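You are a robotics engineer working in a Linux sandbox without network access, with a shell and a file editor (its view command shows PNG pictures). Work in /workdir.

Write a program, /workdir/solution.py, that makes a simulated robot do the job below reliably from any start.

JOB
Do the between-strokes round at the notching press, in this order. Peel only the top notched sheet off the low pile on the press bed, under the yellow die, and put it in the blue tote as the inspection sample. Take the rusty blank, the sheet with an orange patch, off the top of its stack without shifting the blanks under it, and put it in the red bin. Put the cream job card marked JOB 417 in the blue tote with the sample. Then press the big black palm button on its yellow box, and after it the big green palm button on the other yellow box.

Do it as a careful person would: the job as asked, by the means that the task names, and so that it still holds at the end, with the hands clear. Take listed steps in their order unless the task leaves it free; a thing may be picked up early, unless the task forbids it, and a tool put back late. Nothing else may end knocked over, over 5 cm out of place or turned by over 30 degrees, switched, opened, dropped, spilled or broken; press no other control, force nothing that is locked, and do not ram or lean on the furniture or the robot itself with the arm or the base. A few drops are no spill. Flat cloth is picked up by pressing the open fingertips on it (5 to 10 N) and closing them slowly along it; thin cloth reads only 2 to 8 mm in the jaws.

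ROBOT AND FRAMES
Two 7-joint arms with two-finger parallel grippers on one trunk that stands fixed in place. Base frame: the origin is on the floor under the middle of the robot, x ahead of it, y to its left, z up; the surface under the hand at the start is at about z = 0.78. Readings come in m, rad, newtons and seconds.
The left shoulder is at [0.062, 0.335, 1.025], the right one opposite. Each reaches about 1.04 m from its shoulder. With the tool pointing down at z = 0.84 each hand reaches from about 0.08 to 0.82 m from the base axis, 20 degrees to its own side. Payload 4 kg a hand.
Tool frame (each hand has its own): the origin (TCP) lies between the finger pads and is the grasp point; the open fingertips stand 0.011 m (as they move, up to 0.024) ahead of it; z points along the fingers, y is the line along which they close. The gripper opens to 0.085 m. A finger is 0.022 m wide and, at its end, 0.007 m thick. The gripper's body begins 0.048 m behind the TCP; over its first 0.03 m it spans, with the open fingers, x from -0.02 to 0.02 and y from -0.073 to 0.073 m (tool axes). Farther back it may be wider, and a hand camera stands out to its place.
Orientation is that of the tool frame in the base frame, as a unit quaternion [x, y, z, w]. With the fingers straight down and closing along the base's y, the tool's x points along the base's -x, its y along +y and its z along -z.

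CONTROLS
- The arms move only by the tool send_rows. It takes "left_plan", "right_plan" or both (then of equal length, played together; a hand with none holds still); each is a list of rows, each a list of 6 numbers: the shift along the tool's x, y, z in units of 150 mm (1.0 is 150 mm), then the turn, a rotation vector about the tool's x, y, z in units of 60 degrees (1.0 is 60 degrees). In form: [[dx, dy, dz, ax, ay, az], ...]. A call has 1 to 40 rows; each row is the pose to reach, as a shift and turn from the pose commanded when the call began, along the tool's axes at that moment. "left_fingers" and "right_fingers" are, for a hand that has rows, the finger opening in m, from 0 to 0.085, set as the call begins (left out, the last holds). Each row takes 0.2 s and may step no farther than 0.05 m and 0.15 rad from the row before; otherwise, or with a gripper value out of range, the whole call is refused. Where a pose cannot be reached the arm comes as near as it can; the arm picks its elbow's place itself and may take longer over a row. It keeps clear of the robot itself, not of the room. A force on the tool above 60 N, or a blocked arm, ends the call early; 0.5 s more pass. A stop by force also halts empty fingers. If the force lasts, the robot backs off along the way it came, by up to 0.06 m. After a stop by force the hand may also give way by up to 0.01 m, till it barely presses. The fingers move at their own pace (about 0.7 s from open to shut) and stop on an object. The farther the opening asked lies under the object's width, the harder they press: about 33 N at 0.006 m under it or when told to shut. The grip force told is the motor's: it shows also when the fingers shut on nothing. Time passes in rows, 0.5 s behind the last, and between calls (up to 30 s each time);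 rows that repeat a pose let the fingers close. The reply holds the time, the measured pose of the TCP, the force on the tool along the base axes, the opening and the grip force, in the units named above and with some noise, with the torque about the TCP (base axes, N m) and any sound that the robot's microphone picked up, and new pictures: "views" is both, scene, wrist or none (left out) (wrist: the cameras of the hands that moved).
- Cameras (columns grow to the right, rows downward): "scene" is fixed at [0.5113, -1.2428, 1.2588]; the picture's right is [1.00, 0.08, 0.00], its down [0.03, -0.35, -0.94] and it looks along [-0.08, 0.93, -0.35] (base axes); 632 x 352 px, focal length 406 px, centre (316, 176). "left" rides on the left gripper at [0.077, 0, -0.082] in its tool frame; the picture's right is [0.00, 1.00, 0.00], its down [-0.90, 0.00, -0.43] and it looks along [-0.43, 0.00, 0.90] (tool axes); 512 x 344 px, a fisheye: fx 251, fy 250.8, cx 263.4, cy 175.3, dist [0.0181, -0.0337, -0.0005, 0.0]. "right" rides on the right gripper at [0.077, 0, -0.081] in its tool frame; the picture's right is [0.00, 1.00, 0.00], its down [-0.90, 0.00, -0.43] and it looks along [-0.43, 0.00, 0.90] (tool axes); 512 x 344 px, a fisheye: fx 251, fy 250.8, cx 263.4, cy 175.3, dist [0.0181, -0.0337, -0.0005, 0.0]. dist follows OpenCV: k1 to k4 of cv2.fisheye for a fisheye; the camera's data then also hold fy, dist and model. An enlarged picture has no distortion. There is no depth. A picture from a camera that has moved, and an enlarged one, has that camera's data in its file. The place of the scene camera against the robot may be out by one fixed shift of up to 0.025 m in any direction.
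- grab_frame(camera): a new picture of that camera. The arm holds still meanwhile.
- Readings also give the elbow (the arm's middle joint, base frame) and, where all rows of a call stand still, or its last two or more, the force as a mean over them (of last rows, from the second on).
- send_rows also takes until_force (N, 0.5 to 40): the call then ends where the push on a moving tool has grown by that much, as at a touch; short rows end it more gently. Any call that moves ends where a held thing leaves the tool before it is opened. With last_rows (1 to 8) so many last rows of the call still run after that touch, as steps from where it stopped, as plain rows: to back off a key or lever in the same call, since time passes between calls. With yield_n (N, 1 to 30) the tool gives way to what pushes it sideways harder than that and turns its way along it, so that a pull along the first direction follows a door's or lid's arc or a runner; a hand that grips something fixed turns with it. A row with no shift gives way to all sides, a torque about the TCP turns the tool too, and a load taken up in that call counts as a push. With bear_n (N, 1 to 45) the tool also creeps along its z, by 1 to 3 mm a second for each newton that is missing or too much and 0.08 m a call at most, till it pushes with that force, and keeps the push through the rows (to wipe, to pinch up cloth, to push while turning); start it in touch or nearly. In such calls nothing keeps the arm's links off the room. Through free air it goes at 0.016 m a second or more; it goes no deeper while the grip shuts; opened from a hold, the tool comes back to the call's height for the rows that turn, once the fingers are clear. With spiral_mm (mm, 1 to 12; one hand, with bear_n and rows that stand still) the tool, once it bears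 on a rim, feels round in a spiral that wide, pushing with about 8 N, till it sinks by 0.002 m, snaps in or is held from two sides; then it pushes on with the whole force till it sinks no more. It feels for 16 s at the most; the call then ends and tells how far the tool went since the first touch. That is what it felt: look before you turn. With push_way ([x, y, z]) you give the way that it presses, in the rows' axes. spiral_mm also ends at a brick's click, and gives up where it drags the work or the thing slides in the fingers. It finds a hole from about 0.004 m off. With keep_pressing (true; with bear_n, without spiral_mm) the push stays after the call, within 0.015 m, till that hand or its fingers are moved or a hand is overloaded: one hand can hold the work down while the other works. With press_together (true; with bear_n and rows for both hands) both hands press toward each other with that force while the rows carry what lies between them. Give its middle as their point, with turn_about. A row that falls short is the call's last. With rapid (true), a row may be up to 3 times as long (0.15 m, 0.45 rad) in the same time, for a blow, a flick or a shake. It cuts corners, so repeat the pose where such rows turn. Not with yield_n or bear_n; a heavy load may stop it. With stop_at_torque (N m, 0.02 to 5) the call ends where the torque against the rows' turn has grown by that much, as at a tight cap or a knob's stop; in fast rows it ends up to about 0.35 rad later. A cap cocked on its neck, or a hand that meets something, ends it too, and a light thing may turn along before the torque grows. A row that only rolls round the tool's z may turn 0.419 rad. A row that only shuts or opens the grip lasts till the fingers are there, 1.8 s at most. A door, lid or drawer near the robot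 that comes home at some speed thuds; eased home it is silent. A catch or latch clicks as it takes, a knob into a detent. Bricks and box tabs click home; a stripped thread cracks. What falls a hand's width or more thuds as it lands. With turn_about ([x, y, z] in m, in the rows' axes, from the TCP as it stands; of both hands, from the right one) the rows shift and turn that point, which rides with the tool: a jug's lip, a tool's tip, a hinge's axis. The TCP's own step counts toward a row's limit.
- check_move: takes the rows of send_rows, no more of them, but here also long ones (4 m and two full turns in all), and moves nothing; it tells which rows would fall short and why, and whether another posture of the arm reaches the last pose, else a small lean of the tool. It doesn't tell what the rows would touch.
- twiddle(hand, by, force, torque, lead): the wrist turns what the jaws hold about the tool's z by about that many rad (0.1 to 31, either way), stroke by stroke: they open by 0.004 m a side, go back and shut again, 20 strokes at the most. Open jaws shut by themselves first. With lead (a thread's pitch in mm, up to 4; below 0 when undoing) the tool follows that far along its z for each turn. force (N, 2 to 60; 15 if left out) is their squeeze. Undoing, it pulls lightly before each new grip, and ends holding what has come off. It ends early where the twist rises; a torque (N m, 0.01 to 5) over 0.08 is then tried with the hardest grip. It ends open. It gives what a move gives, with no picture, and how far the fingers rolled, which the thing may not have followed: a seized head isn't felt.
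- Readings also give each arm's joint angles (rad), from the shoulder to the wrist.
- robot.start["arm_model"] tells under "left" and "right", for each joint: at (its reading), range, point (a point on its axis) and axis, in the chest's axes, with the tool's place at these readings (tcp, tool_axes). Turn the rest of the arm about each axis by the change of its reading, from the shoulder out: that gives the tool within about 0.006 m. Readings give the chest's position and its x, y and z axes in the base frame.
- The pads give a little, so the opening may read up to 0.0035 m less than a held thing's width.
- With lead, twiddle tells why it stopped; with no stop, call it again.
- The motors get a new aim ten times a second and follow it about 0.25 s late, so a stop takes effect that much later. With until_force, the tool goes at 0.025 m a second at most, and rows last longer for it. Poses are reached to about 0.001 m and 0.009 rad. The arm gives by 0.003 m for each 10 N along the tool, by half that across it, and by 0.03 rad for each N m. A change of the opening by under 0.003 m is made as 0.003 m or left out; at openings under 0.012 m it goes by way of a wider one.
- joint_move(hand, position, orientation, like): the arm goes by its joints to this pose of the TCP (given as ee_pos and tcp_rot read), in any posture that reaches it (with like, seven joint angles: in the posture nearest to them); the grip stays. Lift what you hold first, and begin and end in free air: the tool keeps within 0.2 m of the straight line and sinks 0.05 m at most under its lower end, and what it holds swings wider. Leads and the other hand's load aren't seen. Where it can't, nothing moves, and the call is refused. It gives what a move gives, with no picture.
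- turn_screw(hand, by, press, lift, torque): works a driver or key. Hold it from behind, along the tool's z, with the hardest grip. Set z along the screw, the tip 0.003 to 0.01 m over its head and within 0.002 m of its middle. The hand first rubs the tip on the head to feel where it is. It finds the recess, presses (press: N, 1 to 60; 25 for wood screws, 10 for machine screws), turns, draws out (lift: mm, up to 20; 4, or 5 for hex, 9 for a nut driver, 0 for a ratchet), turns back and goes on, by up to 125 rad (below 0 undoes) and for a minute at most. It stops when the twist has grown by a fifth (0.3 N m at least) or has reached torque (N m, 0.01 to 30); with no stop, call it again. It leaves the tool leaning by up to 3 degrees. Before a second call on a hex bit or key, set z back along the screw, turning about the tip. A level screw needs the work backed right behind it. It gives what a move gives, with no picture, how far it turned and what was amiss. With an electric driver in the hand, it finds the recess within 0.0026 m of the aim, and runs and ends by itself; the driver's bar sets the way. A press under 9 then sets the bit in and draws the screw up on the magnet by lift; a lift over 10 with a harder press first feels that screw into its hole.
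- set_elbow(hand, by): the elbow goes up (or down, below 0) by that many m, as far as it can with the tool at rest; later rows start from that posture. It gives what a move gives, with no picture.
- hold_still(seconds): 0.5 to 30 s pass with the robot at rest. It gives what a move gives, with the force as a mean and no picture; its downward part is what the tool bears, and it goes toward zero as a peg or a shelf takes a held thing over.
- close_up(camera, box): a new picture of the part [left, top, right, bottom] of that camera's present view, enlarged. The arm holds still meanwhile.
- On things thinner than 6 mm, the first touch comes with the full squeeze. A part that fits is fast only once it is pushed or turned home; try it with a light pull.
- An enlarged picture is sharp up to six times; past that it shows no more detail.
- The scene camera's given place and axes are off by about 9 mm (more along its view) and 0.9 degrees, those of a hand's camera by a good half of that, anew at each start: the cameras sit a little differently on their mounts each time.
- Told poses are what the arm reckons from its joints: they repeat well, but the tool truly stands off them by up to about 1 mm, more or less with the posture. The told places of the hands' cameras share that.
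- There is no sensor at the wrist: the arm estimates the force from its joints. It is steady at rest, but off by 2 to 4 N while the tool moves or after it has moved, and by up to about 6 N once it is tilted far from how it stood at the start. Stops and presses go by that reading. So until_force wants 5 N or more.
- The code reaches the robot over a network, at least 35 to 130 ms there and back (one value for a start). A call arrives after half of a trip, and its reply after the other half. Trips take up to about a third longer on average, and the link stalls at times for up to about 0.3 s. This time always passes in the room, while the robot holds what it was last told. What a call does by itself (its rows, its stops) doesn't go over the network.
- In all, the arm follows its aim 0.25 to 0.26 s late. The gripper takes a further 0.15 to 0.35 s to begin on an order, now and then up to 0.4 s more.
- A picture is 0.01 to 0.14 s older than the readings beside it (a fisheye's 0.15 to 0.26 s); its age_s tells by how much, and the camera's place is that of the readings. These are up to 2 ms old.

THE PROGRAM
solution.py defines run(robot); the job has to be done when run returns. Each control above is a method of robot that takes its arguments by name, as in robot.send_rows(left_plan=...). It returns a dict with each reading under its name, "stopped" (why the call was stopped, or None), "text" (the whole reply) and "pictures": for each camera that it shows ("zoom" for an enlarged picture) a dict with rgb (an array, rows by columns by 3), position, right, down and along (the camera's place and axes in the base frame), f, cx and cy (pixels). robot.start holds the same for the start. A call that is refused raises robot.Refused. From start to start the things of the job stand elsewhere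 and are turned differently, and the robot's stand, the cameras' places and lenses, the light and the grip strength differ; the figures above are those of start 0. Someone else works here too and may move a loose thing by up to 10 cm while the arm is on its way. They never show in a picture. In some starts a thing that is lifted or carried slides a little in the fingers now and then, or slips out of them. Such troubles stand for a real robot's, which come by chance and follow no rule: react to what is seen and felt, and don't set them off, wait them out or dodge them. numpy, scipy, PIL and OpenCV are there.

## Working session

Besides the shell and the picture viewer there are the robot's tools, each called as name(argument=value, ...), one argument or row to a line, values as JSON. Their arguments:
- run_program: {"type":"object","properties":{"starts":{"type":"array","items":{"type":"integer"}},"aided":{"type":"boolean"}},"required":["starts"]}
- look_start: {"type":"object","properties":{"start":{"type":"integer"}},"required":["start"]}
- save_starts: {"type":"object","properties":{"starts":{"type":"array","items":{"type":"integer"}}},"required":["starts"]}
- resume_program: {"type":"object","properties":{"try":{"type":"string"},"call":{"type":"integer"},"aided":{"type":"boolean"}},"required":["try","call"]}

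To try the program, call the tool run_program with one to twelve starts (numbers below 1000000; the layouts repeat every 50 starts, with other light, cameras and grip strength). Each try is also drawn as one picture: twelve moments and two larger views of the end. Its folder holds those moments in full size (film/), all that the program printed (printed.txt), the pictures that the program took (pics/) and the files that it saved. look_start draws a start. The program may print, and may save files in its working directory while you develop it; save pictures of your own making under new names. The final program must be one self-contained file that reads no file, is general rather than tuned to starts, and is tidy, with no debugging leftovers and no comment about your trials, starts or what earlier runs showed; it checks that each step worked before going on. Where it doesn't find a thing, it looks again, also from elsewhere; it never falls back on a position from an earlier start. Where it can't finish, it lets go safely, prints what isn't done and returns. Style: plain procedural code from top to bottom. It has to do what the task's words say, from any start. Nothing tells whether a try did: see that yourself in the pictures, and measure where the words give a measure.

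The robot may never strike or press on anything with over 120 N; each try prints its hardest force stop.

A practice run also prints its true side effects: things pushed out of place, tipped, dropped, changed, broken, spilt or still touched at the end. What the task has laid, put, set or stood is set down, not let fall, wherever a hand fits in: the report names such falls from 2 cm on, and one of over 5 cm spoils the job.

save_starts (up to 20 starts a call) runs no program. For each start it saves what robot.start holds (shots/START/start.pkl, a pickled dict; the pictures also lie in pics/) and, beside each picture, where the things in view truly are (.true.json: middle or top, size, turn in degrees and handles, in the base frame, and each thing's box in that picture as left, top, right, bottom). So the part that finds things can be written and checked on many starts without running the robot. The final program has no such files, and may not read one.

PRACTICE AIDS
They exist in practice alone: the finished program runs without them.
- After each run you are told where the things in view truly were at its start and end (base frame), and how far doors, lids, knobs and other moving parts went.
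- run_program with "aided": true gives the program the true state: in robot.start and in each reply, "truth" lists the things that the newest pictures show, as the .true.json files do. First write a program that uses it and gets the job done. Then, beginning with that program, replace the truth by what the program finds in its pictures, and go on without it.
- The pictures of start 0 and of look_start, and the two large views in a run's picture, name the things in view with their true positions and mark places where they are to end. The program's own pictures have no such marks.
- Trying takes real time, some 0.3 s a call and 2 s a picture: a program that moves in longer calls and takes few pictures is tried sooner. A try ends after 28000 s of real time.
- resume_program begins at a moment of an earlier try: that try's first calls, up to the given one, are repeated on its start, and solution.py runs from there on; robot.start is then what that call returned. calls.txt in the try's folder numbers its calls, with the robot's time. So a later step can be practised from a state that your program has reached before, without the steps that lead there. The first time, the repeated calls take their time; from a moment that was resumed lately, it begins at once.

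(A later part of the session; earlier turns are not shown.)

```bash
cd /workdir && ls -la . src dev runs && cat src/p1.py
```

```text
.:
total 68
drwxr-xr-x  8 agent agent  4096 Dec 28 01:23 .
drwxr-xr-x 22 root  root   4096 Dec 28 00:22 ..
drwxr-xr-x  2 agent agent  4096 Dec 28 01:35 dev
drwxr-xr-x  2 agent agent  4096 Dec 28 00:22 pics
drwxr-xr-x 31 agent agent  4096 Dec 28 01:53 runs
drwxr-xr-x 52 agent agent  4096 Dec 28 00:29 shots
-rw-r--r--  1 agent agent 29461 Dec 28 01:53 solution.py
drwxr-xr-x  2 agent agent  4096 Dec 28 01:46 src
drwxr-xr-x  3 agent agent  4096 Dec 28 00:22 start0
-rw-r--r--  1 agent agent   885 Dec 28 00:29 tab.py

dev:
total 96
drwxr-xr-x 2 agent agent 4096 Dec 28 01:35 .
drwxr-xr-x 8 agent agent 4096 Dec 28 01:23 ..
-rw-r--r-- 1 agent agent  926 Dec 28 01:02 coll.py
-rw-r--r-- 1 agent agent 1032 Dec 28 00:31 e1.py
-rw-r--r-- 1 agent agent 1630 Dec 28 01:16 e10.py
-rw-r--r-- 1 agent agent  815 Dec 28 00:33 e2.py
-rw-r--r-- 1 agent agent 1782 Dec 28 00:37 e3.py
-rw-r--r-- 1 agent agent 1420 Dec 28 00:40 e4.py
-rw-r--r-- 1 agent agent 3399 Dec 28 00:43 e5.py
-rw-r--r-- 1 agent agent 1507 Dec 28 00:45 e6.py
-rw-r--r-- 1 agent agent  669 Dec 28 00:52 e7.py
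-rw-r--r-- 1 agent agent  874 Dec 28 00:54 e8.py
-rw-r--r-- 1 agent agent 1200 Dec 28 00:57 e9.py
-rw-r--r-- 1 agent agent 1060 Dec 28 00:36 grid.py
-rw-r--r-- 1 agent agent 2924 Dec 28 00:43 kin.py
-rwxr-xr-x 1 agent agent  256 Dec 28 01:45 lg.sh
-rw-r--r-- 1 agent agent 4120 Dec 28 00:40 lib.py
-rwxr-xr-x 1 agent agent  235 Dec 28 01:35 mk.sh
-rw-r--r-- 1 agent agent  612 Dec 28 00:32 mont.py
-rw-r--r-- 1 agent agent 1260 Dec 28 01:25 offline.py
-rw-r--r-- 1 agent agent 5240 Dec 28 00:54 steps.py
-rw-r--r-- 1 agent agent 2052 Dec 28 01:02 study.py

runs:
total 124
drwxr-xr-x 31 agent agent 4096 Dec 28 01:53 .
drwxr-xr-x  8 agent agent 4096 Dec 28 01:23 ..
drwxr-xr-x  4 agent agent 4096 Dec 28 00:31 004_start0
drwxr-xr-x  4 agent agent 4096 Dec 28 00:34 005_start20
drwxr-xr-x  4 agent agent 4096 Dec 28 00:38 006_start0
drwxr-xr-x  4 agent agent 4096 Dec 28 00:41 007_start0
drwxr-xr-x  4 agent agent 4096 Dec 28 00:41 007_start1
drwxr-xr-x  4 agent agent 4096 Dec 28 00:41 007_start2
drwxr-xr-x  4 agent agent 4096 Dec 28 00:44 008_start1
drwxr-xr-x  4 agent agent 4096 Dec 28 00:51 009_start1
drwxr-xr-x  4 agent agent 4096 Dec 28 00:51 009_start3
drwxr-xr-x  4 agent agent 4096 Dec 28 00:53 010_start1
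drwxr-xr-x  4 agent agent 4096 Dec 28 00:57 011_start1
drwxr-xr-x  4 agent agent 4096 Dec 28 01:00 012_start1
drwxr-xr-x  4 agent agent 4096 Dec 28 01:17 013_start0
drwxr-xr-x  4 agent agent 4096 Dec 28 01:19 013_start1
drwxr-xr-x  4 agent agent 4096 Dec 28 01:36 014_start50
drwxr-xr-x  4 agent agent 4096 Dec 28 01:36 014_start53
drwxr-xr-x  4 agent agent 4096 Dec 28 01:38 015_start53
drwxr-xr-x  4 agent agent 4096 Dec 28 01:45 016_start53
drwxr-xr-x  4 agent agent 4096 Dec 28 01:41 016_start91
drwxr-xr-x  4 agent agent 4096 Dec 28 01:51 017_start53
drwxr-xr-x  4 agent agent 4096 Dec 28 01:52 018_start53
drwxr-xr-x  4 agent agent 4096 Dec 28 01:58 019_start52
drwxr-xr-x  4 agent agent 4096 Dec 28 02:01 019_start66
drwxr-xr-x  4 agent agent 4096 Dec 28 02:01 019_start68
drwxr-xr-x  4 agent agent 4096 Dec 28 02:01 019_start70
drwxr-xr-x  4 agent agent 4096 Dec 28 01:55 019_start78
drwxr-xr-x  4 agent agent 4096 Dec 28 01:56 019_start91
drwxr-xr-x  4 agent agent 4096 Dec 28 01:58 019_start92
drwxr-xr-x  4 agent agent 4096 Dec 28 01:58 019_start99

src:
total 48
drwxr-xr-x 2 agent agent  4096 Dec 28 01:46 .
drwxr-xr-x 8 agent agent  4096 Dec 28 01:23 ..
-rw-r--r-- 1 agent agent 14593 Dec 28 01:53 p1.py
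-rw-r--r-- 1 agent agent  1537 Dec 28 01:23 p2_truth.py
-rw-r--r-- 1 agent agent 11648 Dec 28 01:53 p3.py
-rw-r--r-- 1 agent agent  1683 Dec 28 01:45 shim.py
-rw-r--r-- 1 agent agent  1464 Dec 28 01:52 t1.py
"""The between-strokes round at the notching press.

Each flat thing is slid part way off its support, pinched by its faces, tilted up
about its far edge and set down in its box. Then the two palm buttons are pressed.
Lengths are in metres and angles in degrees; a pose is (position, rotation matrix).
"""
import itertools

import cv2
import numpy as np
from scipy.optimize import least_squares, minimize
from scipy.spatial.transform import Rotation

UP = np.array([0.0, 0.0, 1.0])
SIDE = {"left": 1, "right": -1}
BENCH = 0.78
TRAVEL_HEIGHT = 1.13
BUTTON_TOP = 0.857

# The flat things. top: the height where it lies. edges: the headings to come from.
# standoff, lean, spread: the hand's distance, pitch and opening as it looks and slides.
# spot, press, slide: where and how hard the fingertips bear, and how far they draw it.
# depth, pitches, preload: reach of the pads over the edge, their slopes, their first push.
# rows, drift: how long the tilting up takes and where the far edge goes meanwhile.
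STEEL = dict(size=(0.185, 0.12), edges=(0,), standoff=0.136, lean=55, spread=0.085, spot=-0.003, press=7,
             depth=0.031, pitches=(41, 44, 47), preload=0.007, rows=16, drift=(0.004, 0, 0))
SHEET = dict(STEEL, name="notched sheet", top=0.787, slide=0.042, hands=("right", "left"))
BLANK = dict(STEEL, name="rusty blank", top=0.8805, slide=0.037, hands=("left",))
CARD = dict(name="job card", size=(0.127, 0.076), top=0.812, edges=(0, 90, 180, 270), hands=("right", "left"),
            standoff=0.09, lean=70, spread=0.03, spot=0.008, press=5, slide=0.017,
            depth=0.021, pitches=(46, 50), preload=0.002, rows=5, drift=(-0.012, 0, 0.01))
TOTE = dict(name="blue tote", rim=0.90, outer=(0.297, 0.197), mouth=(0.272, 0.173), floor=(0.27, 0.166))
BIN = dict(name="red bin", rim=0.905, outer=(0.235, 0.15), mouth=(0.22, 0.141), floor=(0.22, 0.136))

# Fixed furniture to keep off, as x and y spans from the black palm button and a z span.
FURNITURE = [
    ((-0.34, 0.07), (-1.2, 1.0), (0.70, BENCH)),     # bench
    ((-0.04, 0.04), (-0.04, 0.04), (BENCH, 0.858)),  # black palm button
    ((-0.04, 0.04), (-0.42, -0.34), (BENCH, 0.858)),  # green palm button
    ((-0.05, 0.05), (0.14, 0.50), (BENCH, 0.84)),    # control box
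    ((-0.032, -0.008), (0.163, 0.187), (0.84, 0.857)),  # reset button
    ((-0.023, 0.013), (0.252, 0.288), (0.84, 0.871)),  # mode selector
    ((-0.03, 0.0), (0.32, 0.40), (0.84, 0.857)),     # stop and start buttons
    ((-0.025, 0.025), (0.425, 0.475), (0.84, 0.885)),  # emergency stop
    ((-0.15, -0.06), (-0.91, -0.81), (BENCH, 0.88)),  # mains isolator
    ((0.331, 0.8), (-0.45, 0.05), (0.877, 1.7)),     # die and ram
]
# The robot's own arm columns and mast, in the base frame.
COLUMNS = [((0.0, 0.12), (0.27, 0.39), (0.7, 1.1)), ((0.0, 0.12), (-0.39, -0.27), (0.7, 1.1)),
           ((-0.10, -0.02), (-0.04, 0.04), (0.7, 1.6))]

state = {}   # the robot, its last reply and the hand cameras' mounts
places = {}  # name -> (position, heading of the long side) as last seen


# ---------------------------------------------------------------- geometry

def heading(angle):
    return np.array([np.cos(np.radians(angle)), np.sin(np.radians(angle)), 0.0])


def turned(axis, angle):
    return Rotation.from_rotvec(np.multiply(axis, np.radians(angle))).as_matrix()


def tilted(angle, tilt):
    """Axes (ahead, left, normal) of a plane that slopes down towards a heading."""
    return turned(UP, angle) @ turned([0, 1, 0], tilt)


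def camera_up(angle, pitch):
    """Tool rotation that points along a heading, pitched down, with the camera on top."""
    return tilted(angle, pitch) @ np.array([[0, 0, 1], [0, -1, 0], [1, 0, 0]])


def tip_ahead(opening):
    """How far the fingertips stand ahead of the TCP at this opening."""
    return np.sqrt(0.0575 ** 2 - (opening / 2 - 0.0056) ** 2) - 0.033


def raised(pose, height):
    return pose[0] + height * UP, pose[1]


def between(start, stops, step, turn):
    """Poses from start through the stops, at most step (m) and turn (rad) apart."""
    poses = []
    for (p, a), (q, b) in zip([start] + stops, stops):
        twist = Rotation.from_matrix(a.T @ b).as_rotvec()
        count = int(np.ceil(max(np.linalg.norm(q - p) / step, np.linalg.norm(twist) / turn, 1)))
        for share in np.arange(1, count + 1) / count:
            poses.append((p + (q - p) * share, a @ Rotation.from_rotvec(twist * share).as_matrix()))
    return poses


# ---------------------------------------------------------------- clearance

def hand_balls(opening):
    """Spheres (x, y, z, radius) in the tool frame that cover the hand and wrist."""
    tip, bend = tip_ahead(opening), 0.8 * (1 - opening / 0.085)
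    link = np.array([opening / 2 + 0.0245, tip - 0.051])
    knuckle = np.array([0.0306 + 0.0315 * np.cos(bend) + 0.0038 * np.sin(bend),
                        -0.0835 + 0.0315 * np.sin(bend) - 0.0038 * np.cos(bend)])
    balls = [(0, 0, z, 0.04) for z in (-0.09, -0.115, -0.14)]
    balls += [(0, 0, z, 0.047) for z in (-0.18, -0.22, -0.26, -0.31)]
    balls += [(0.082, 0, -0.088, 0.024), (-0.048, 0, -0.09, 0.026),
              (0.06, 0.027, -0.152, 0.024), (0.06, -0.027, -0.152, 0.024)]
    for sx, sy in itertools.product((-1, 1), repeat=2):
        balls += [(sx * 0.007, sy * (opening / 2 + 0.004), tip - back, 0.004) for back in (0.004, 0.018, 0.033)]
        balls += [(sx * 0.011, sy * y, z, 0.009) for y, z in (link, (link + knuckle) / 2, knuckle)]
    return np.array(balls)


def obstacles():
    """Blocks (origin, heading, spans) for the furniture and the boxes' walls found so far."""
    blocks = [(np.zeros(3), 0, spans) for spans in COLUMNS]
    if "black" in places:
        blocks += [(places["black"][0] * [1, 1, 0], 0, spans) for spans in FURNITURE]
    for box in (TOTE, BIN):
        if box["name"] in places:
            at, angle = places[box["name"]]
            (a, b), (c, d) = np.divide(box["mouth"], 2), np.divide(box["outer"], 2)
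            walls = [((a, c), (-d, d)), ((-c, -a), (-d, d)), ((-c, c), (b, d)), ((-c, c), (-d, -b))]
            blocks += [(at * [1, 1, 0], angle, wall + ((BENCH, box["rim"]),)) for wall in walls]
    return blocks


def clearance(poses, opening):
    """Smallest gap between the hand at these poses and any obstacle."""
    balls = hand_balls(opening)
    points = np.array([p + balls[:, :3] @ rotation.T for p, rotation in poses])
    gap = 1.0
    for origin, angle, spans in obstacles():
        low, high = np.transpose(spans)
        local = (points - origin) @ turned(UP, angle)
        outside = np.maximum(low - local, local - high)
        distance = np.linalg.norm(np.maximum(outside, 0), axis=2) + np.minimum(outside.max(axis=2), 0)
        gap = min(gap, (distance - balls[:, 3]).min())
    return gap


def crowding(gap):
    """Cost of passing an obstacle this closely."""
    return np.inf if gap < 0.003 else 100 * max(0.012 - gap, 0)


# ---------------------------------------------------------------- arm model

def forward(hand, joints):
    """Tool positions and rotations, joint points and joint axes for a batch of postures."""
    model = state["robot"].start["arm_model"][hand]
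    rotation = np.tile(np.eye(3), (len(joints), 1, 1))
    shift = np.tile(state["robot"].start["chest position"], (len(joints), 1))
    points, axes = [], []
    for i, (axis, point) in enumerate(zip(np.array(model["axis"]), np.array(model["point"]))):
        points.append(rotation @ point + shift)
        axes.append(rotation @ axis)
        step = Rotation.from_rotvec(np.outer(joints[:, i] - model["at"][i], axis)).as_matrix()
        shift = shift + np.einsum("nij,nj->ni", rotation, point - step @ point)
        rotation = rotation @ step
    return (rotation @ model["tcp"] + shift, rotation @ np.transpose(model["tool_axes"]),
            np.stack(points, 1), np.stack(axes, 1))


def joint_limits(hand):
    return np.transpose(state["robot"].start["arm_model"][hand]["range"])


def inverse(hand, joints, pose, rounds):
    """Damped least squares from a batch of postures to a pose; also tells which arrived."""
    for _ in range(rounds):
        tcp, rotation, points, axes = forward(hand, joints)
        twist = Rotation.from_matrix(pose[1] @ rotation.transpose(0, 2, 1)).as_rotvec()
        error = np.hstack([pose[0] - tcp, 0.3 * twist])
        rates = np.concatenate([np.cross(axes, tcp[:, None] - points), 0.3 * axes], axis=2)
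        step = rates @ np.linalg.solve(rates.transpose(0, 2, 1) @ rates + 1e-3 * np.eye(6), error[..., None])
        step = step[..., 0] / np.maximum(1, 2 * np.abs(step).max(axis=1))
        joints = np.clip(joints + step, *joint_limits(hand))
    return joints, np.linalg.norm(error, axis=1) < 0.002


def strain(hand, joints):
    """Cost of postures near joint limits, with a straight wrist or with a low or inward elbow."""
    low, high = joint_limits(hand)
    room = np.minimum(joints - low, high - joints) * [1, 1, 1, 2, 1, 1, 1]
    elbow = forward(hand, joints)[2][:, 3]
    return (10 * (np.maximum(0.5 - room, 0) ** 2).sum(axis=1) + 2 * np.maximum(0.4 - np.abs(joints[:, 5]), 0)
            + 10 * np.maximum(1.27 - elbow[:, 2], 0) + 5 * np.maximum(0.2 - SIDE[hand] * elbow[:, 1], 0)
            + 10 * np.maximum(-0.05 - elbow[:, 0], 0))


def postures(hand, poses):
    """(cost, joints) at the first pose from which the other poses can be followed, cheapest first."""
    now = np.array(state["reply"][hand + "_joint angles"])
    low, high = joint_limits(hand)
    chance = np.random.default_rng(0)
    seeds = np.vstack([now, np.clip(chance.normal(now, 0.8, (30, 7)), low, high), chance.uniform(low, high, (40, 7))])
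    first, arrived = inverse(hand, seeds, poses[0], 25)
    first = joints = first[arrived]
    if not len(first):
        return []
    cost = strain(hand, first)
    for stop in between(poses[0], poses[1:], 0.08, 0.35):
        joints, arrived = inverse(hand, joints, stop, 4)
        cost = np.where(arrived, np.maximum(cost, strain(hand, joints)), np.inf)
    cost += 0.25 * np.linalg.norm(first - now, axis=1)
    return [(cost[i], first[i]) for i in np.argsort(cost) if np.isfinite(cost[i])]


# ---------------------------------------------------------------- motion

def call(control, **arguments):
    """Use a control; readings that its reply lacks are kept from the one before."""
    state["reply"] = {**state["reply"], **getattr(state["robot"], control)(**arguments)}
    return state["reply"]


def tool(hand):
    reply = state["reply"]
    return np.array(reply[hand + "_ee_pos"]), Rotation.from_quat(reply[hand + "_tcp_rot"]).as_matrix()


def opening(hand):
    return state["reply"][hand + "_width"]


def as_rows(start, poses):
    origin, axes = start
    return [np.r_[axes.T @ (p - origin) / 0.15,
                  Rotation.from_matrix(axes.T @ rotation).as_rotvec(degrees=True) / 60].tolist()
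            for p, rotation in poses]


def send(hand, stops, step=0.035, settle=1, fingers=None, start=None, **options):
    """Send rows through the stops; start is the commanded pose if the arm is held off it.

    Returns why the robot stopped early, or None.
    """
    start = start or tool(hand)
    poses = between(start, stops, step, 0.11) + [stops[-1]] * settle
    if fingers is not None:
        options[hand + "_fingers"] = float(fingers)
    while poses:
        batch, poses = poses[:26], poses[26:]
        stopped = call("send_rows", **{hand + "_plan": as_rows(start, batch)}, **options)["stopped"]
        if stopped:
            return stopped
        start = batch[-1]
    return None


def move(hand, stops, **options):
    """Move through free air and make sure of arriving."""
    stopped = send(hand, stops, **options)
    if not stopped and np.linalg.norm(tool(hand)[0] - stops[-1][0]) > 0.0015:
        stopped = send(hand, stops[-1:])
    if stopped or np.linalg.norm(tool(hand)[0] - stops[-1][0]) > 0.006:
        raise RuntimeError(f"the {hand} hand did not arrive ({stopped or 'out of reach'})")


def touch(hand, pose, above, below):
    """Go down slowly to a touch that must come near the pose; tell how far above it that was."""
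    for _ in range(3):
        stopped = send(hand, [raised(pose, -below - 0.008)], step=0.002, settle=0, until_force=5)
        height = tool(hand)[0][2] - pose[0][2]
        if not stopped or height < -below:
            break
        if height < above:
            return height
    raise RuntimeError(f"the {hand} hand felt no touch where it should")


def swing(hand, poses):
    """Go by the joints to the first pose, in a posture that suits the others as well."""
    now = np.array(state["reply"][hand + "_joint angles"])
    lowest = min(tool(hand)[0][2], poses[0][0][2]) - 0.04
    for _, joints in postures(hand, poses)[:25]:
        tcp, rotation, _, _ = forward(hand, np.linspace(now, joints, 16))
        if (tcp[:, 2].min() < lowest or rotation[:, 2, 2].max() > -0.3
                or clearance(list(zip(tcp, rotation))[1:], 0.085) < 0.02):
            continue
        try:
            stopped = call("joint_move", hand=hand, position=poses[0][0].tolist(), like=joints.tolist(),
                           orientation=Rotation.from_matrix(poses[0][1]).as_quat().tolist())["stopped"]
        except state["robot"].Refused:
            continue
        if stopped:
            raise RuntimeError(f"the {hand} arm was stopped on its way ({stopped})")
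        return True
    return False


def travel(hand, poses):
    """Swing to the first pose, if need be by way of the arm's resting place."""
    if not (swing(hand, poses) or swing(hand, [rest_pose(hand)]) and swing(hand, poses)):
        raise RuntimeError(f"the {hand} arm found no way to its work")


def rest_pose(hand):
    return np.array([0.42, 0.52 * SIDE[hand], 1.17]), camera_up(0, 80)


def overhead(hand, pose):
    """The pose at travelling height, back from the press and leaning as the arm finds easy."""
    at = np.array([min(pose[0][0], 0.62), pose[0][1], TRAVEL_HEIGHT])
    easy = 0.8 * (at - [0.06, 0.33 * SIDE[hand], TRAVEL_HEIGHT]) - UP
    return at, Rotation.align_vectors([easy], [pose[1][:, 2]])[0].as_matrix() @ pose[1]


def rise(hand):
    """Take the hand up to travelling height."""
    now = tool(hand)
    if now[0][2] < TRAVEL_HEIGHT - 0.02:
        move(hand, [raised(now, 0.03), overhead(hand, now)])


def use_only(hand):
    """Put the other arm to rest."""
    other = "left" if hand == "right" else "right"
    if np.linalg.norm(tool(other)[0] - rest_pose(other)[0]) > 0.03:
        rise(other)
        travel(other, [rest_pose(other)])
```

```bash
cd /workdir && cat src/p3.py && cat src/p2_truth.py && cat src/shim.py && cat dev/mk.sh dev/lg.sh
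```

```text
# ---------------------------------------------------------------- taking a flat thing

def facing(flat, angle):
    """The flat's centre, its own heading nearest to angle, and its size along and across that."""
    at, long_side = places[flat["name"]]
    quarters = round((angle - long_side) / 90)
    length, width = flat["size"][::-1] if quarters % 2 else flat["size"]
    return at, long_side + 90 * quarters, length, width


def grip_pose(grip, far_edge, angle, tilt, pitch=None, spare=0.0):
    """Tool pose with the flat tilted up about its far edge and the pads sloping by pitch.

    The near edge rests on the lower pad and the upper fingertip on the flat's face,
    with the jaws spare wider than that.
    """
    pads = tilted(angle, tilt if pitch is None else pitch)
    skew = np.radians(grip["skew"])
    along, across = pads @ [np.cos(skew), np.sin(skew), 0], pads[:, 2] * grip["roll"]
    gape = 0.0 if pitch is None else grip["depth"] * np.tan(np.radians(pitch - tilt))
    near_edge = far_edge + tilted(angle, tilt) @ [-grip["length"], grip["offset"], 0]
    tip = near_edge + pads @ [grip["depth"] - 0.011 * abs(np.sin(skew)), 0.012 * np.sin(skew), (gape - spare) / 2]
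    return tip - along * tip_ahead(gape), np.column_stack([np.cross(across, along), across, along])


def jaw_gape(grip):
    return grip["depth"] * np.tan(np.radians(grip["pitch"])) + 0.008


def view_pose(flat, at, angle):
    """Pose from which the hand's camera sees the whole flat, also once it is slid out."""
    return at - flat["standoff"] * heading(angle) + 0.11 * UP, camera_up(angle, flat["lean"])


def slide_pose(flat, at, angle):
    """Pose that puts both fingertips on the flat, well over its support."""
    rotation = camera_up(angle, flat["lean"])
    return at + flat["spot"] * heading(angle) - rotation @ [-0.011, 0, tip_ahead(flat["spread"])], rotation


def pinch_way(grip, at, angle):
    """Poses from the side of the overhanging flat to the pinch."""
    pinch = grip_pose(grip, at + heading(angle) * grip["length"] / 2, angle, 0, grip["pitch"], 0.008)
    back = pinch[0] - (grip["depth"] + 0.01) * tilted(angle, grip["pitch"])[:, 0] + 0.005 * UP
    return [(back + 0.09 * UP, pinch[1]), (back, pinch[1]), raised(pinch, 0.005), pinch]


def grip_choices(flat, wanted, remaining):
    """(cost, grip, way) of the pinches at one edge that keep clear, the best for each attitude."""
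    at, angle, length, width = facing(flat, wanted)
    view, slide = view_pose(flat, at, angle), slide_pose(flat, at, angle)
    back = -remaining * heading(angle)
    if clearance([view, slide, (slide[0] + back, slide[1])], flat["spread"]) < 0.003:
        return []
    choices = []
    for skew, roll in itertools.product((0, 20, 40, 55), (1, -1)):
        best = (np.inf,)
        for pitch, offset in itertools.product(flat["pitches"], (0, -0.08, 0.08, -0.15, 0.15)):
            cost = 0.15 * (pitch - flat["pitches"][0]) + 0.05 * skew + 4 * abs(offset)
            if cost < best[0]:
                grip = dict(angle=angle, length=length, width=width, depth=flat["depth"],
                            pitch=pitch, roll=roll, skew=skew * roll, offset=offset * width)
                way = [raised(view, 0.04)] + pinch_way(grip, at + back, angle)
                cost += crowding(clearance(between(view, way, 0.03, 0.3), jaw_gape(grip)))
                if cost < best[0]:
                    best = cost, grip, [view, slide] + way
        if np.isfinite(best[0]):
            choices.append(best)
    return choices


def plan_grips(flat, box, hands, angles, remaining):
    """(cost, grip, way) for a flat that has yet to be slid by remaining, cheapest first."""
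    choices = [choice for angle in angles for choice in grip_choices(flat, angle, remaining)]
    plans = []
    for (cost, grip, way), hand in itertools.product(sorted(choices, key=lambda choice: choice[0]), hands):
        way = [overhead(hand, way[0])] + way
        limit = min([np.inf] + [plan[0] for plan in plans]) - 1.2
        arm = postures(hand, way) if cost + 0.6 < limit else []
        if arm and cost + arm[0][0] < limit:
            placings = plan_placings(dict(grip, hand=hand), box)
            if placings:
                plans.append((cost + arm[0][0] + placings[0][0], dict(grip, hand=hand), way))
    return sorted(plans, key=lambda plan: plan[0])


def slide_out(hand, flat, angle, distance):
    """Press the fingertips on the flat and draw it back by distance."""
    at, angle, _, _ = facing(flat, angle)
    pose = slide_pose(flat, at, angle)
    back = -heading(angle)
    move(hand, [(pose[0] + 0.03 * back + 0.04 * UP, pose[1]), raised(pose, 0.01)], settle=2)
    touch(hand, pose, 0.005, 0.006)
    push = dict(bear_n=flat["press"], push_way=(pose[1].T @ -UP).tolist(), settle=2)
    send(hand, [(tool(hand)[0], pose[1])], **push)
    send(hand, [(tool(hand)[0] + (distance + 0.003) * back, pose[1])], step=0.004, **push)
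    send(hand, [(tool(hand)[0] + 0.025 * UP, pose[1])], step=0.015, settle=0)


def pinch_up(hand, flat, grip):
    """Close the jaws on the overhanging edge and tilt the flat up into them."""
    at, angle, length, _ = facing(flat, grip["angle"])
    way = pinch_way(grip, at, angle)
    move(hand, [raised(tool(hand), 0.04)] + way[:2], fingers=jaw_gape(grip))
    move(hand, way[2:3], step=0.01)
    # The upper fingertip holds the flat down, or the closing jaws would squirt it away.
    sink = touch(hand, way[3], 0.003, 0.007) - flat["preload"]
    pressed = raised(way[3], sink)
    send(hand, [pressed], settle=2)
    send(hand, [pressed], start=pressed, fingers=0, settle=2)
    arc = []
    drift = tilted(angle, 0) @ flat["drift"]
    for share in np.arange(1, flat["rows"] + 1) / flat["rows"]:
        far_edge = at + heading(angle) * length / 2 + share * drift + (1 - share) * sink * UP
        arc.append(grip_pose(grip, far_edge, angle, grip["pitch"] * share, grip["pitch"]))
    send(hand, arc, start=pressed)


def holding(hand):
    return 0.0003 < opening(hand) < 0.005


def take(flat, box):
    """Get the flat into a hand, at travelling height; returns the grip."""
    options = plan_grips(flat, box, flat["hands"], flat["edges"], flat["slide"])
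    if not options:
        raise RuntimeError(f"there is no room to take the {flat['name']}")
    _, grip, way = min(options, key=lambda option: option[0])
    hand = grip["hand"]
    note("GRIP", grip, [round(o[0], 2) for o in options])
    use_only(hand)
    rise(hand)
    travel(hand, way)
    move(hand, [way[1]], fingers=flat["spread"])
    find_flat(hand, flat, first=True)
    at, angle, length, _ = facing(flat, grip["angle"])
    view = view_pose(flat, at, angle)
    goal = at - flat["slide"] * heading(angle)
    for _ in range(4):
        remaining = (places[flat["name"]][0] - goal) @ heading(angle)
        if remaining < 0.005:
            break
        slide_out(hand, flat, angle, remaining)
        move(hand, [view])
        find_flat(hand, flat, first=False)
    pinch_up(hand, flat, grip)
    if not holding(hand):
        raise RuntimeError("not held")
    now = tool(hand)
    back = -heading(angle) * (0.05 if flat is SHEET else 0)
    move(hand, [raised(now, 0.02), (now[0] + back + 0.05 * UP, now[1])])
    rise(hand)
    return grip


# ---------------------------------------------------------------- setting it down

def placing_way(grip, box, quarter, tilt):
    """Poses from above the box to the flat's far edge on its floor, and the way out."""
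    at, long_side = places[box["name"]]
    angle = long_side + 90 * quarter
    reach = min(box["floor"][quarter % 2] / 2 - 0.007, grip["length"] / 2 + 0.05)
    slack = (box["floor"][1 - quarter % 2] - grip["width"]) / 2 - 0.008
    aside = np.clip(grip["skew"] * 0.0008, -slack, slack)
    far_edge = at * [1, 1, 0] + (BENCH + 0.004) * UP + reach * heading(angle) + aside * heading(angle + 90)
    entry = far_edge - min(0.035, reach) * heading(angle)
    steep = max(tilt, 80)
    above, down = grip_pose(grip, entry, angle, steep), grip_pose(grip, far_edge, angle, tilt)
    out = down[0] - (grip["depth"] + 0.015) * tilted(angle, tilt)[:, 0], down[1]
    return [raised(above, 1.17 - above[0][2]), raised(above, box["rim"] - BENCH + 0.015), raised(above, 0.03),
            raised(down, 0.012), down, out, raised(out, 0.1)]


def plan_placings(grip, box):
    """(cost, grip as the flat will lie, side of the box, tilt), cheapest first."""
    flipped = dict(grip, roll=-grip["roll"], skew=-grip["skew"], offset=-grip["offset"])
    options = []
    for quarter, (extra, held) in itertools.product(range(4), ((0, grip), (1, flipped))):
        along, across = box["floor"][::-1] if quarter % 2 else box["floor"]
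        if grip["length"] > along - 0.01 or grip["width"] > across - 0.02:
            continue
        costs = {}
        for tilt in range(34, 83, 4):
            way = placing_way(held, box, quarter, tilt)
            costs[tilt] = tilt / 40 + crowding(min(clearance(between(way[1], way[2:5], 0.02, 0.1), 0),
                                                   clearance(between(way[4], way[4:], 0.02, 0.1), 0.016)))
        for tilt in sorted(costs, key=costs.get)[:4:3]:
            arm = np.isfinite(costs[tilt]) and postures(grip["hand"], placing_way(held, box, quarter, tilt))
            if arm:
                options.append((costs[tilt] + extra + arm[0][0], held, quarter, tilt))
    return sorted(options, key=lambda option: option[0])


def put(grip, box):
    """Stand the held flat on the floor of the box, lean it over and let it go."""
    hand = grip["hand"]
    options = plan_placings(grip, box)
    if not options:
        raise RuntimeError(f"the {box['name']} is out of reach")
    _, held, quarter, tilt = options[0]
    note("PUT", quarter, tilt, held["roll"] == grip["roll"], [round(o[0], 2) for o in options])
    travel(hand, placing_way(held, box, quarter, tilt))
    find_box(hand, box)
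    way = placing_way(held, box, quarter, tilt)
    move(hand, way[1:2])
    find_box(hand, box)
    way = placing_way(held, box, quarter, tilt)
    move(hand, way[1:4], step=0.02)
    touch(hand, way[4], 0.01, 0.01)
    find_box(hand, box)
    lift = tool(hand)[0][2] - way[4][0][2]
    send(hand, [tool(hand)], fingers=0.016, settle=3)
    move(hand, [raised(pose, lift) for pose in way[5:]], step=0.015)
    move(hand, [way[0]])
    find_box(hand, box)


# ---------------------------------------------------------------- the palm buttons

def press_button(colour):
    at = places[colour][0]
    hand = "left" if at[1] > 0 else "right"
    use_only(hand)
    rise(hand)
    upright = camera_up(0, 90)
    view = at - 0.05 * heading(0) + 0.14 * UP, upright
    travel(hand, [overhead(hand, view), view, (at, upright)])
    move(hand, [view], fingers=0.085)
    find_button(hand, colour)
    top = places[colour][0] + tip_ahead(0) * UP, upright
    move(hand, [raised(top, 0.06), raised(top, 0.012)], fingers=0, settle=2)
    for force in (15, 25):
        send(hand, [raised(top, -0.04)], step=0.001, settle=0, until_force=force)
        if "click" in state["reply"]["text"]:
            break
    note("BUTTON", tool(hand)[0] - top[0], "click" in state["reply"]["text"])
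    send(hand, [raised(top, 0.03)], step=0.02)
    rise(hand)


def run(robot):
    state.clear()
    places.clear()
    state.update(robot=robot, reply=robot.start, mounts={})
    try:
        survey()
        for flat, box in ((SHEET, TOTE), (BLANK, BIN), (CARD, TOTE)):
            put(take(flat, box), box)
        press_button("black")
        press_button("green")
    except RuntimeError as trouble:
        note("FAILED", trouble)
        print(trouble)
TRUE = {"blue tote": "dispatch tote", "red bin": "reject bin", "black": "black palm button", "green": "green palm button"}
def from_truth(name, reply):
    ts = [t for t in reply.get("truth", []) if t["name"] == TRUE.get(name, name)]
    if not ts: return False
    t = max(ts, key=lambda t: t["centre"][2]); c = np.array(t["centre"]); yaw = t.get("yaw", 0) + (90 if name == "red bin" else 0)
    if name in ("black", "green"): c[2] = BUTTON_TOP
    if name == "job card": c[2] += 0.001
    if name in places:
        old = places[name]; yaw = old[1] + (yaw - old[1] + 90) % 180 - 90
        if np.linalg.norm(c - old[0]) > 0.003: note("MOVED", name, old, c, yaw)
    places[name] = c, yaw
    return True
def find_flat(hand, flat, first): from_truth(flat["name"], call("grab_frame", camera=hand))
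def find_box(hand, box): from_truth(box["name"], call("grab_frame", camera=hand))
def find_button(hand, colour): from_truth(colour, call("grab_frame", camera=hand))
def survey():
    replies = [state["robot"].start]
    for hand in ("left", "right"):
        s = SIDE[hand]
        for pose in [(np.array([0.42, 0.28 * s, 1.12]), camera_up(90 * s, 85)), (np.array([0.47, 0.22 * s, 1.17]), camera_up(0, 62)),
                     (np.array([0.42, 0.40 * s, 1.10]), camera_up(-80 * s, 85)), rest_pose(hand)]:
            travel(hand, [pose]); replies.append(call("grab_frame", camera=hand))
    for name in ["blue tote", "red bin", "black", "green", "job card", "notched sheet", "rusty blank"]:
        for r in replies: from_truth(name, r)


import builtins as _b, json as _json, sys as _sys
np.set_printoptions(precision=4, suppress=True, linewidth=200)
_LOG = open("log.txt", "w")
def note(*a): _b.print(*a, file=_LOG, flush=True)
_call = call
_N = [0]; _TRUTH = {}; _LAST = {}
def call(control, **a):
    f = _sys._getframe(1); chain = []
    while f and f.f_code.co_name != "run": chain.append(f.f_code.co_name); f = f.f_back
    try: r = _call(control, **a)
    except Exception as e:
        note("   REFUSED", control, str(e)[:200]); raise
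    _N[0] += 1
    h = a.get("hand") or a.get("camera") or ("left" if "left_plan" in a else "right")
    if h not in SIDE: h = "right"
    heard = [l for l in r["text"].split("\n") if l.startswith("heard")]
    note("%3d %5.1f %s %-10s" % (_N[0], r["clock"], h[0], control[:10]), "<".join(chain[:3]), np.array(r[h + "_ee_pos"]), "F", np.array(r[h + "_wrist_force"]), "w", r[h + "_width"], r[h + "_grip_force"],
         np.array(r[h + "_joint angles"]).round(1) if control == "joint_move" else "", (r["stopped"] or "").split(": ")[-1][:28], *heard)
    if "truth" in r and control in ("grab_frame", "close_up"):
        _TRUTH[_N[0]] = dict(who=chain[:3], truth=r["truth"]); _json.dump(_TRUTH, open("truth.json", "w"))
        for n in ("dispatch tote", "reject bin", "job card", "notched sheet", "rusty blank", "sanding block"):
            ts = [t for t in r["truth"] if t["name"] == n]
            if ts:
                t = max(ts, key=lambda t: t["centre"][2])
                if n in _LAST and np.linalg.norm(np.subtract(t["centre"], _LAST[n])) > 0.003: note("      TRUE", n, t["centre"], t["yaw"], "tilt", t["tilt"])
                _LAST[n] = t["centre"]
    return r
#!/bin/bash
cd /workdir/src
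case $1 in
 truth) cat p1.py p2_truth.py p3.py shim.py > ../solution.py;;
 dev) cat p1.py p2.py p3.py shim.py $2 > ../solution.py;;
 final) cat p1.py p2.py p3.py | grep -v '^ *note(' > ../solution.py;;
esac
#!/bin/bash
# usage: lg.sh run from to
sed -n "${2:-1},${3:-999}p" /workdir/runs/$1/log.txt | sed 's/send_rows  send</ /; s/grab_frame/PIC/; s/joint_move swing</J /; s/stopped in row.*force on.*/FORCE/; s/np.float64//g; s/  */ /g; s/\[ /[/g' | cut -c1-190
```

```bash
cd /workdir && dev/lg.sh 019_start78 1 60; ls runs/019_start78 runs/019_start78/film runs/019_start78/pics
```

```text
 1 13.2 l J travel<survey [0.4198 0.2801 1.1202] F [0.8 0.3 0.1] w 0.0851 0.0 [0.3 0.1 0.1 1.5 0.1 1.5 -1.8] 
 2 13.2 l PIC survey [0.4198 0.2801 1.1202] F [0.8 0.3 0.1] w 0.0851 0.0 
 3 18.1 l J travel<survey [0.4696 0.2201 1.1696] F [0.1 1.4 0.1] w 0.0851 0.0 [0.3 -0.1 -0.1 1.6 0.2 1.1 -0.4] 
 4 18.1 l PIC survey [0.4696 0.2201 1.1696] F [0.1 1.4 0.1] w 0.0851 0.0 
 5 25.1 l J travel<survey [0.4201 0.3996 1.1001] F [-1. -0.9 0.4] w 0.0851 0.0 [-0.2 0.1 0. 1.5 -0.1 1.5 1.7] 
 6 25.1 l PIC survey [0.4201 0.3996 1.1001] F [-1. -0.9 0.4] w 0.0851 0.0 
 7 29.2 l J travel<survey [0.4199 0.5198 1.1701] F [-0.3 1.1 -1. ] w 0.0851 0.1 [-0.3 0.1 0.3 1.4 -0.1 1.5 0.6] 
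 8 29.2 l PIC survey [0.4199 0.5198 1.1701] F [-0.3 1.1 -1. ] w 0.0851 0.1 
 9 32.8 r J travel<survey [0.4197 -0.2802 1.1201] F [-0.3 0.2 0.8] w 0.0851 0.0 [0.7 0.1 0.6 1.5 0. 1.5 -1.7] 
 10 32.8 r PIC survey [0.4197 -0.2802 1.1201] F [-0.3 0.2 0.8] w 0.0851 0.0 
 11 37.2 r J travel<survey [0.4699 -0.2196 1.1699] F [-1.2 -0.2 0.2] w 0.0851 0.1 [0.8 -0.1 0.3 1.7 0.2 1.1 -0.5] 
 12 37.2 r PIC survey [0.4699 -0.2196 1.1699] F [-1.2 -0.2 0.2] w 0.0851 0.1 
 13 42.7 r J travel<survey [0.4201 -0.4005 1.0999] F [-1. -0.7 0.8] w 0.0851 0.1 [1.8 -0.5 1.5 1.6 0.4 1.6 1.1] 
 14 42.7 r PIC survey [0.4201 -0.4005 1.0999] F [-1. -0.7 0.8] w 0.0851 0.1 
 15 46.0 r J travel<survey [0.4197 -0.5204 1.17 ] F [-0.5 -0.2 -0.8] w 0.0851 0.1 [1.5 -0.3 1.8 1.4 0.2 1.5 0.3] 
 16 46.0 r PIC survey [0.4197 -0.5204 1.17 ] F [-0.5 -0.2 -0.8] w 0.0851 0.1 
GRIP {'angle': 13.0, 'length': 0.12, 'width': 0.185, 'depth': 0.031, 'pitch': 41, 'roll': 1, 'skew': 0, 'offset': 0.0, 'hand': 'right'} [(3.12), (3.27)]
 17 51.7 r J travel<take [0.6202 -0.2338 1.1301] F [-1.7 -1.5 1. ] w 0.0851 0.0 [0.7 0.4 0.8 1.3 -0.4 1.1 0.3] 
 18 54.1 r move<take [0.7367 -0.2335 0.8965] F [-2.3 0.4 -0.3] w 0.0851 0.0 
 19 54.1 r PIC find_flat<take [0.7367 -0.2335 0.8965] F [-2.3 0.4 -0.3] w 0.0851 0.0 
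 20 56.5 r move<slide_out [0.8682 -0.2024 0.8128] F [-1.8 0. -0.9] w 0.0851 0.1 
 21 59.0 r touch<slide_out [0.8695 -0.203 0.801 ] F [-2.1 0.9 1.8] w 0.0851 0.9 the force on the tool change
 22 60.3 r slide_out<take [0.8695 -0.2029 0.8006] F [-2.6 0.3 6.8] w 0.0857 0.4 
 23 63.7 r slide_out<take [0.8272 -0.2129 0.8005] F [-0.1 2.1 6.9] w 0.0851 0.3 
 24 64.8 r slide_out<take [0.8254 -0.2129 0.8187] F [-2.2 0.6 -0.1] w 0.0851 0.0 
 25 66.5 r move<take [0.7358 -0.2342 0.8974] F [-2.6 1.2 0.1] w 0.0851 0.0 
 26 66.5 r PIC find_flat<take [0.7358 -0.2342 0.8974] F [-2.6 1.2 0.1] w 0.0851 0.0 
 TRUE notched sheet [0.832, -0.212, 0.787] -76.0 tilt 0
MOVED notched sheet (array([0.869, -0.203, 0.787]), -77.0) [0.832 -0.212 0.787] -76.0
 27 71.4 r move<pinch_up [0.7551 -0.2313 0.8207] F [-1.7 -0.3 -0.3] w 0.0347 0.0 
 28 73.2 r move<pinch_up [0.7849 -0.2232 0.7945] F [-2.4 -0.5 0.8] w 0.0347 0.0 
 29 75.5 r touch<pinch_up [0.7863 -0.2233 0.7864] F [-2.4 0.8 1.8] w 0.0353 0.7 the force on the tool change
 30 76.7 r pinch_up<take [0.7856 -0.2239 0.7855] F [-2.2 0.9 6.9] w 0.0356 3.8 
 31 78.3 r pinch_up<take [0.7876 -0.2237 0.7923] F [-4.4 1.2 11.1] w 0.0229 36.1 
 32 82.3 r pinch_up<take [0.8099 -0.2226 0.8592] F [-4.9 -4. 0.1] w 0.0059 34.7 
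FAILED not held
runs/019_start78:
calls.txt
film
film.png
log.txt
pics
printed.txt
solution.py
truth.json

runs/019_start78/film:
00_0s.png
01_13s.png
02_25s.png
03_33s.png
04_43s.png
05_52s.png
06_59s.png
07_65s.png
08_71s.png
09_77s.png
10_82s.png
11_82s.png

runs/019_start78/pics:
000_left.json
000_left.png
000_right.json
000_right.png
000_scene.json
000_scene.png
003_left.json
003_left.png
005_left.json
005_left.png
008_left.json
008_left.png
010_left.json
010_left.png
013_right.json
013_right.png
015_right.json
015_right.png
018_right.json
018_right.png
020_right.json
020_right.png
024_right.json
024_right.png
033_right.json
033_right.png
```

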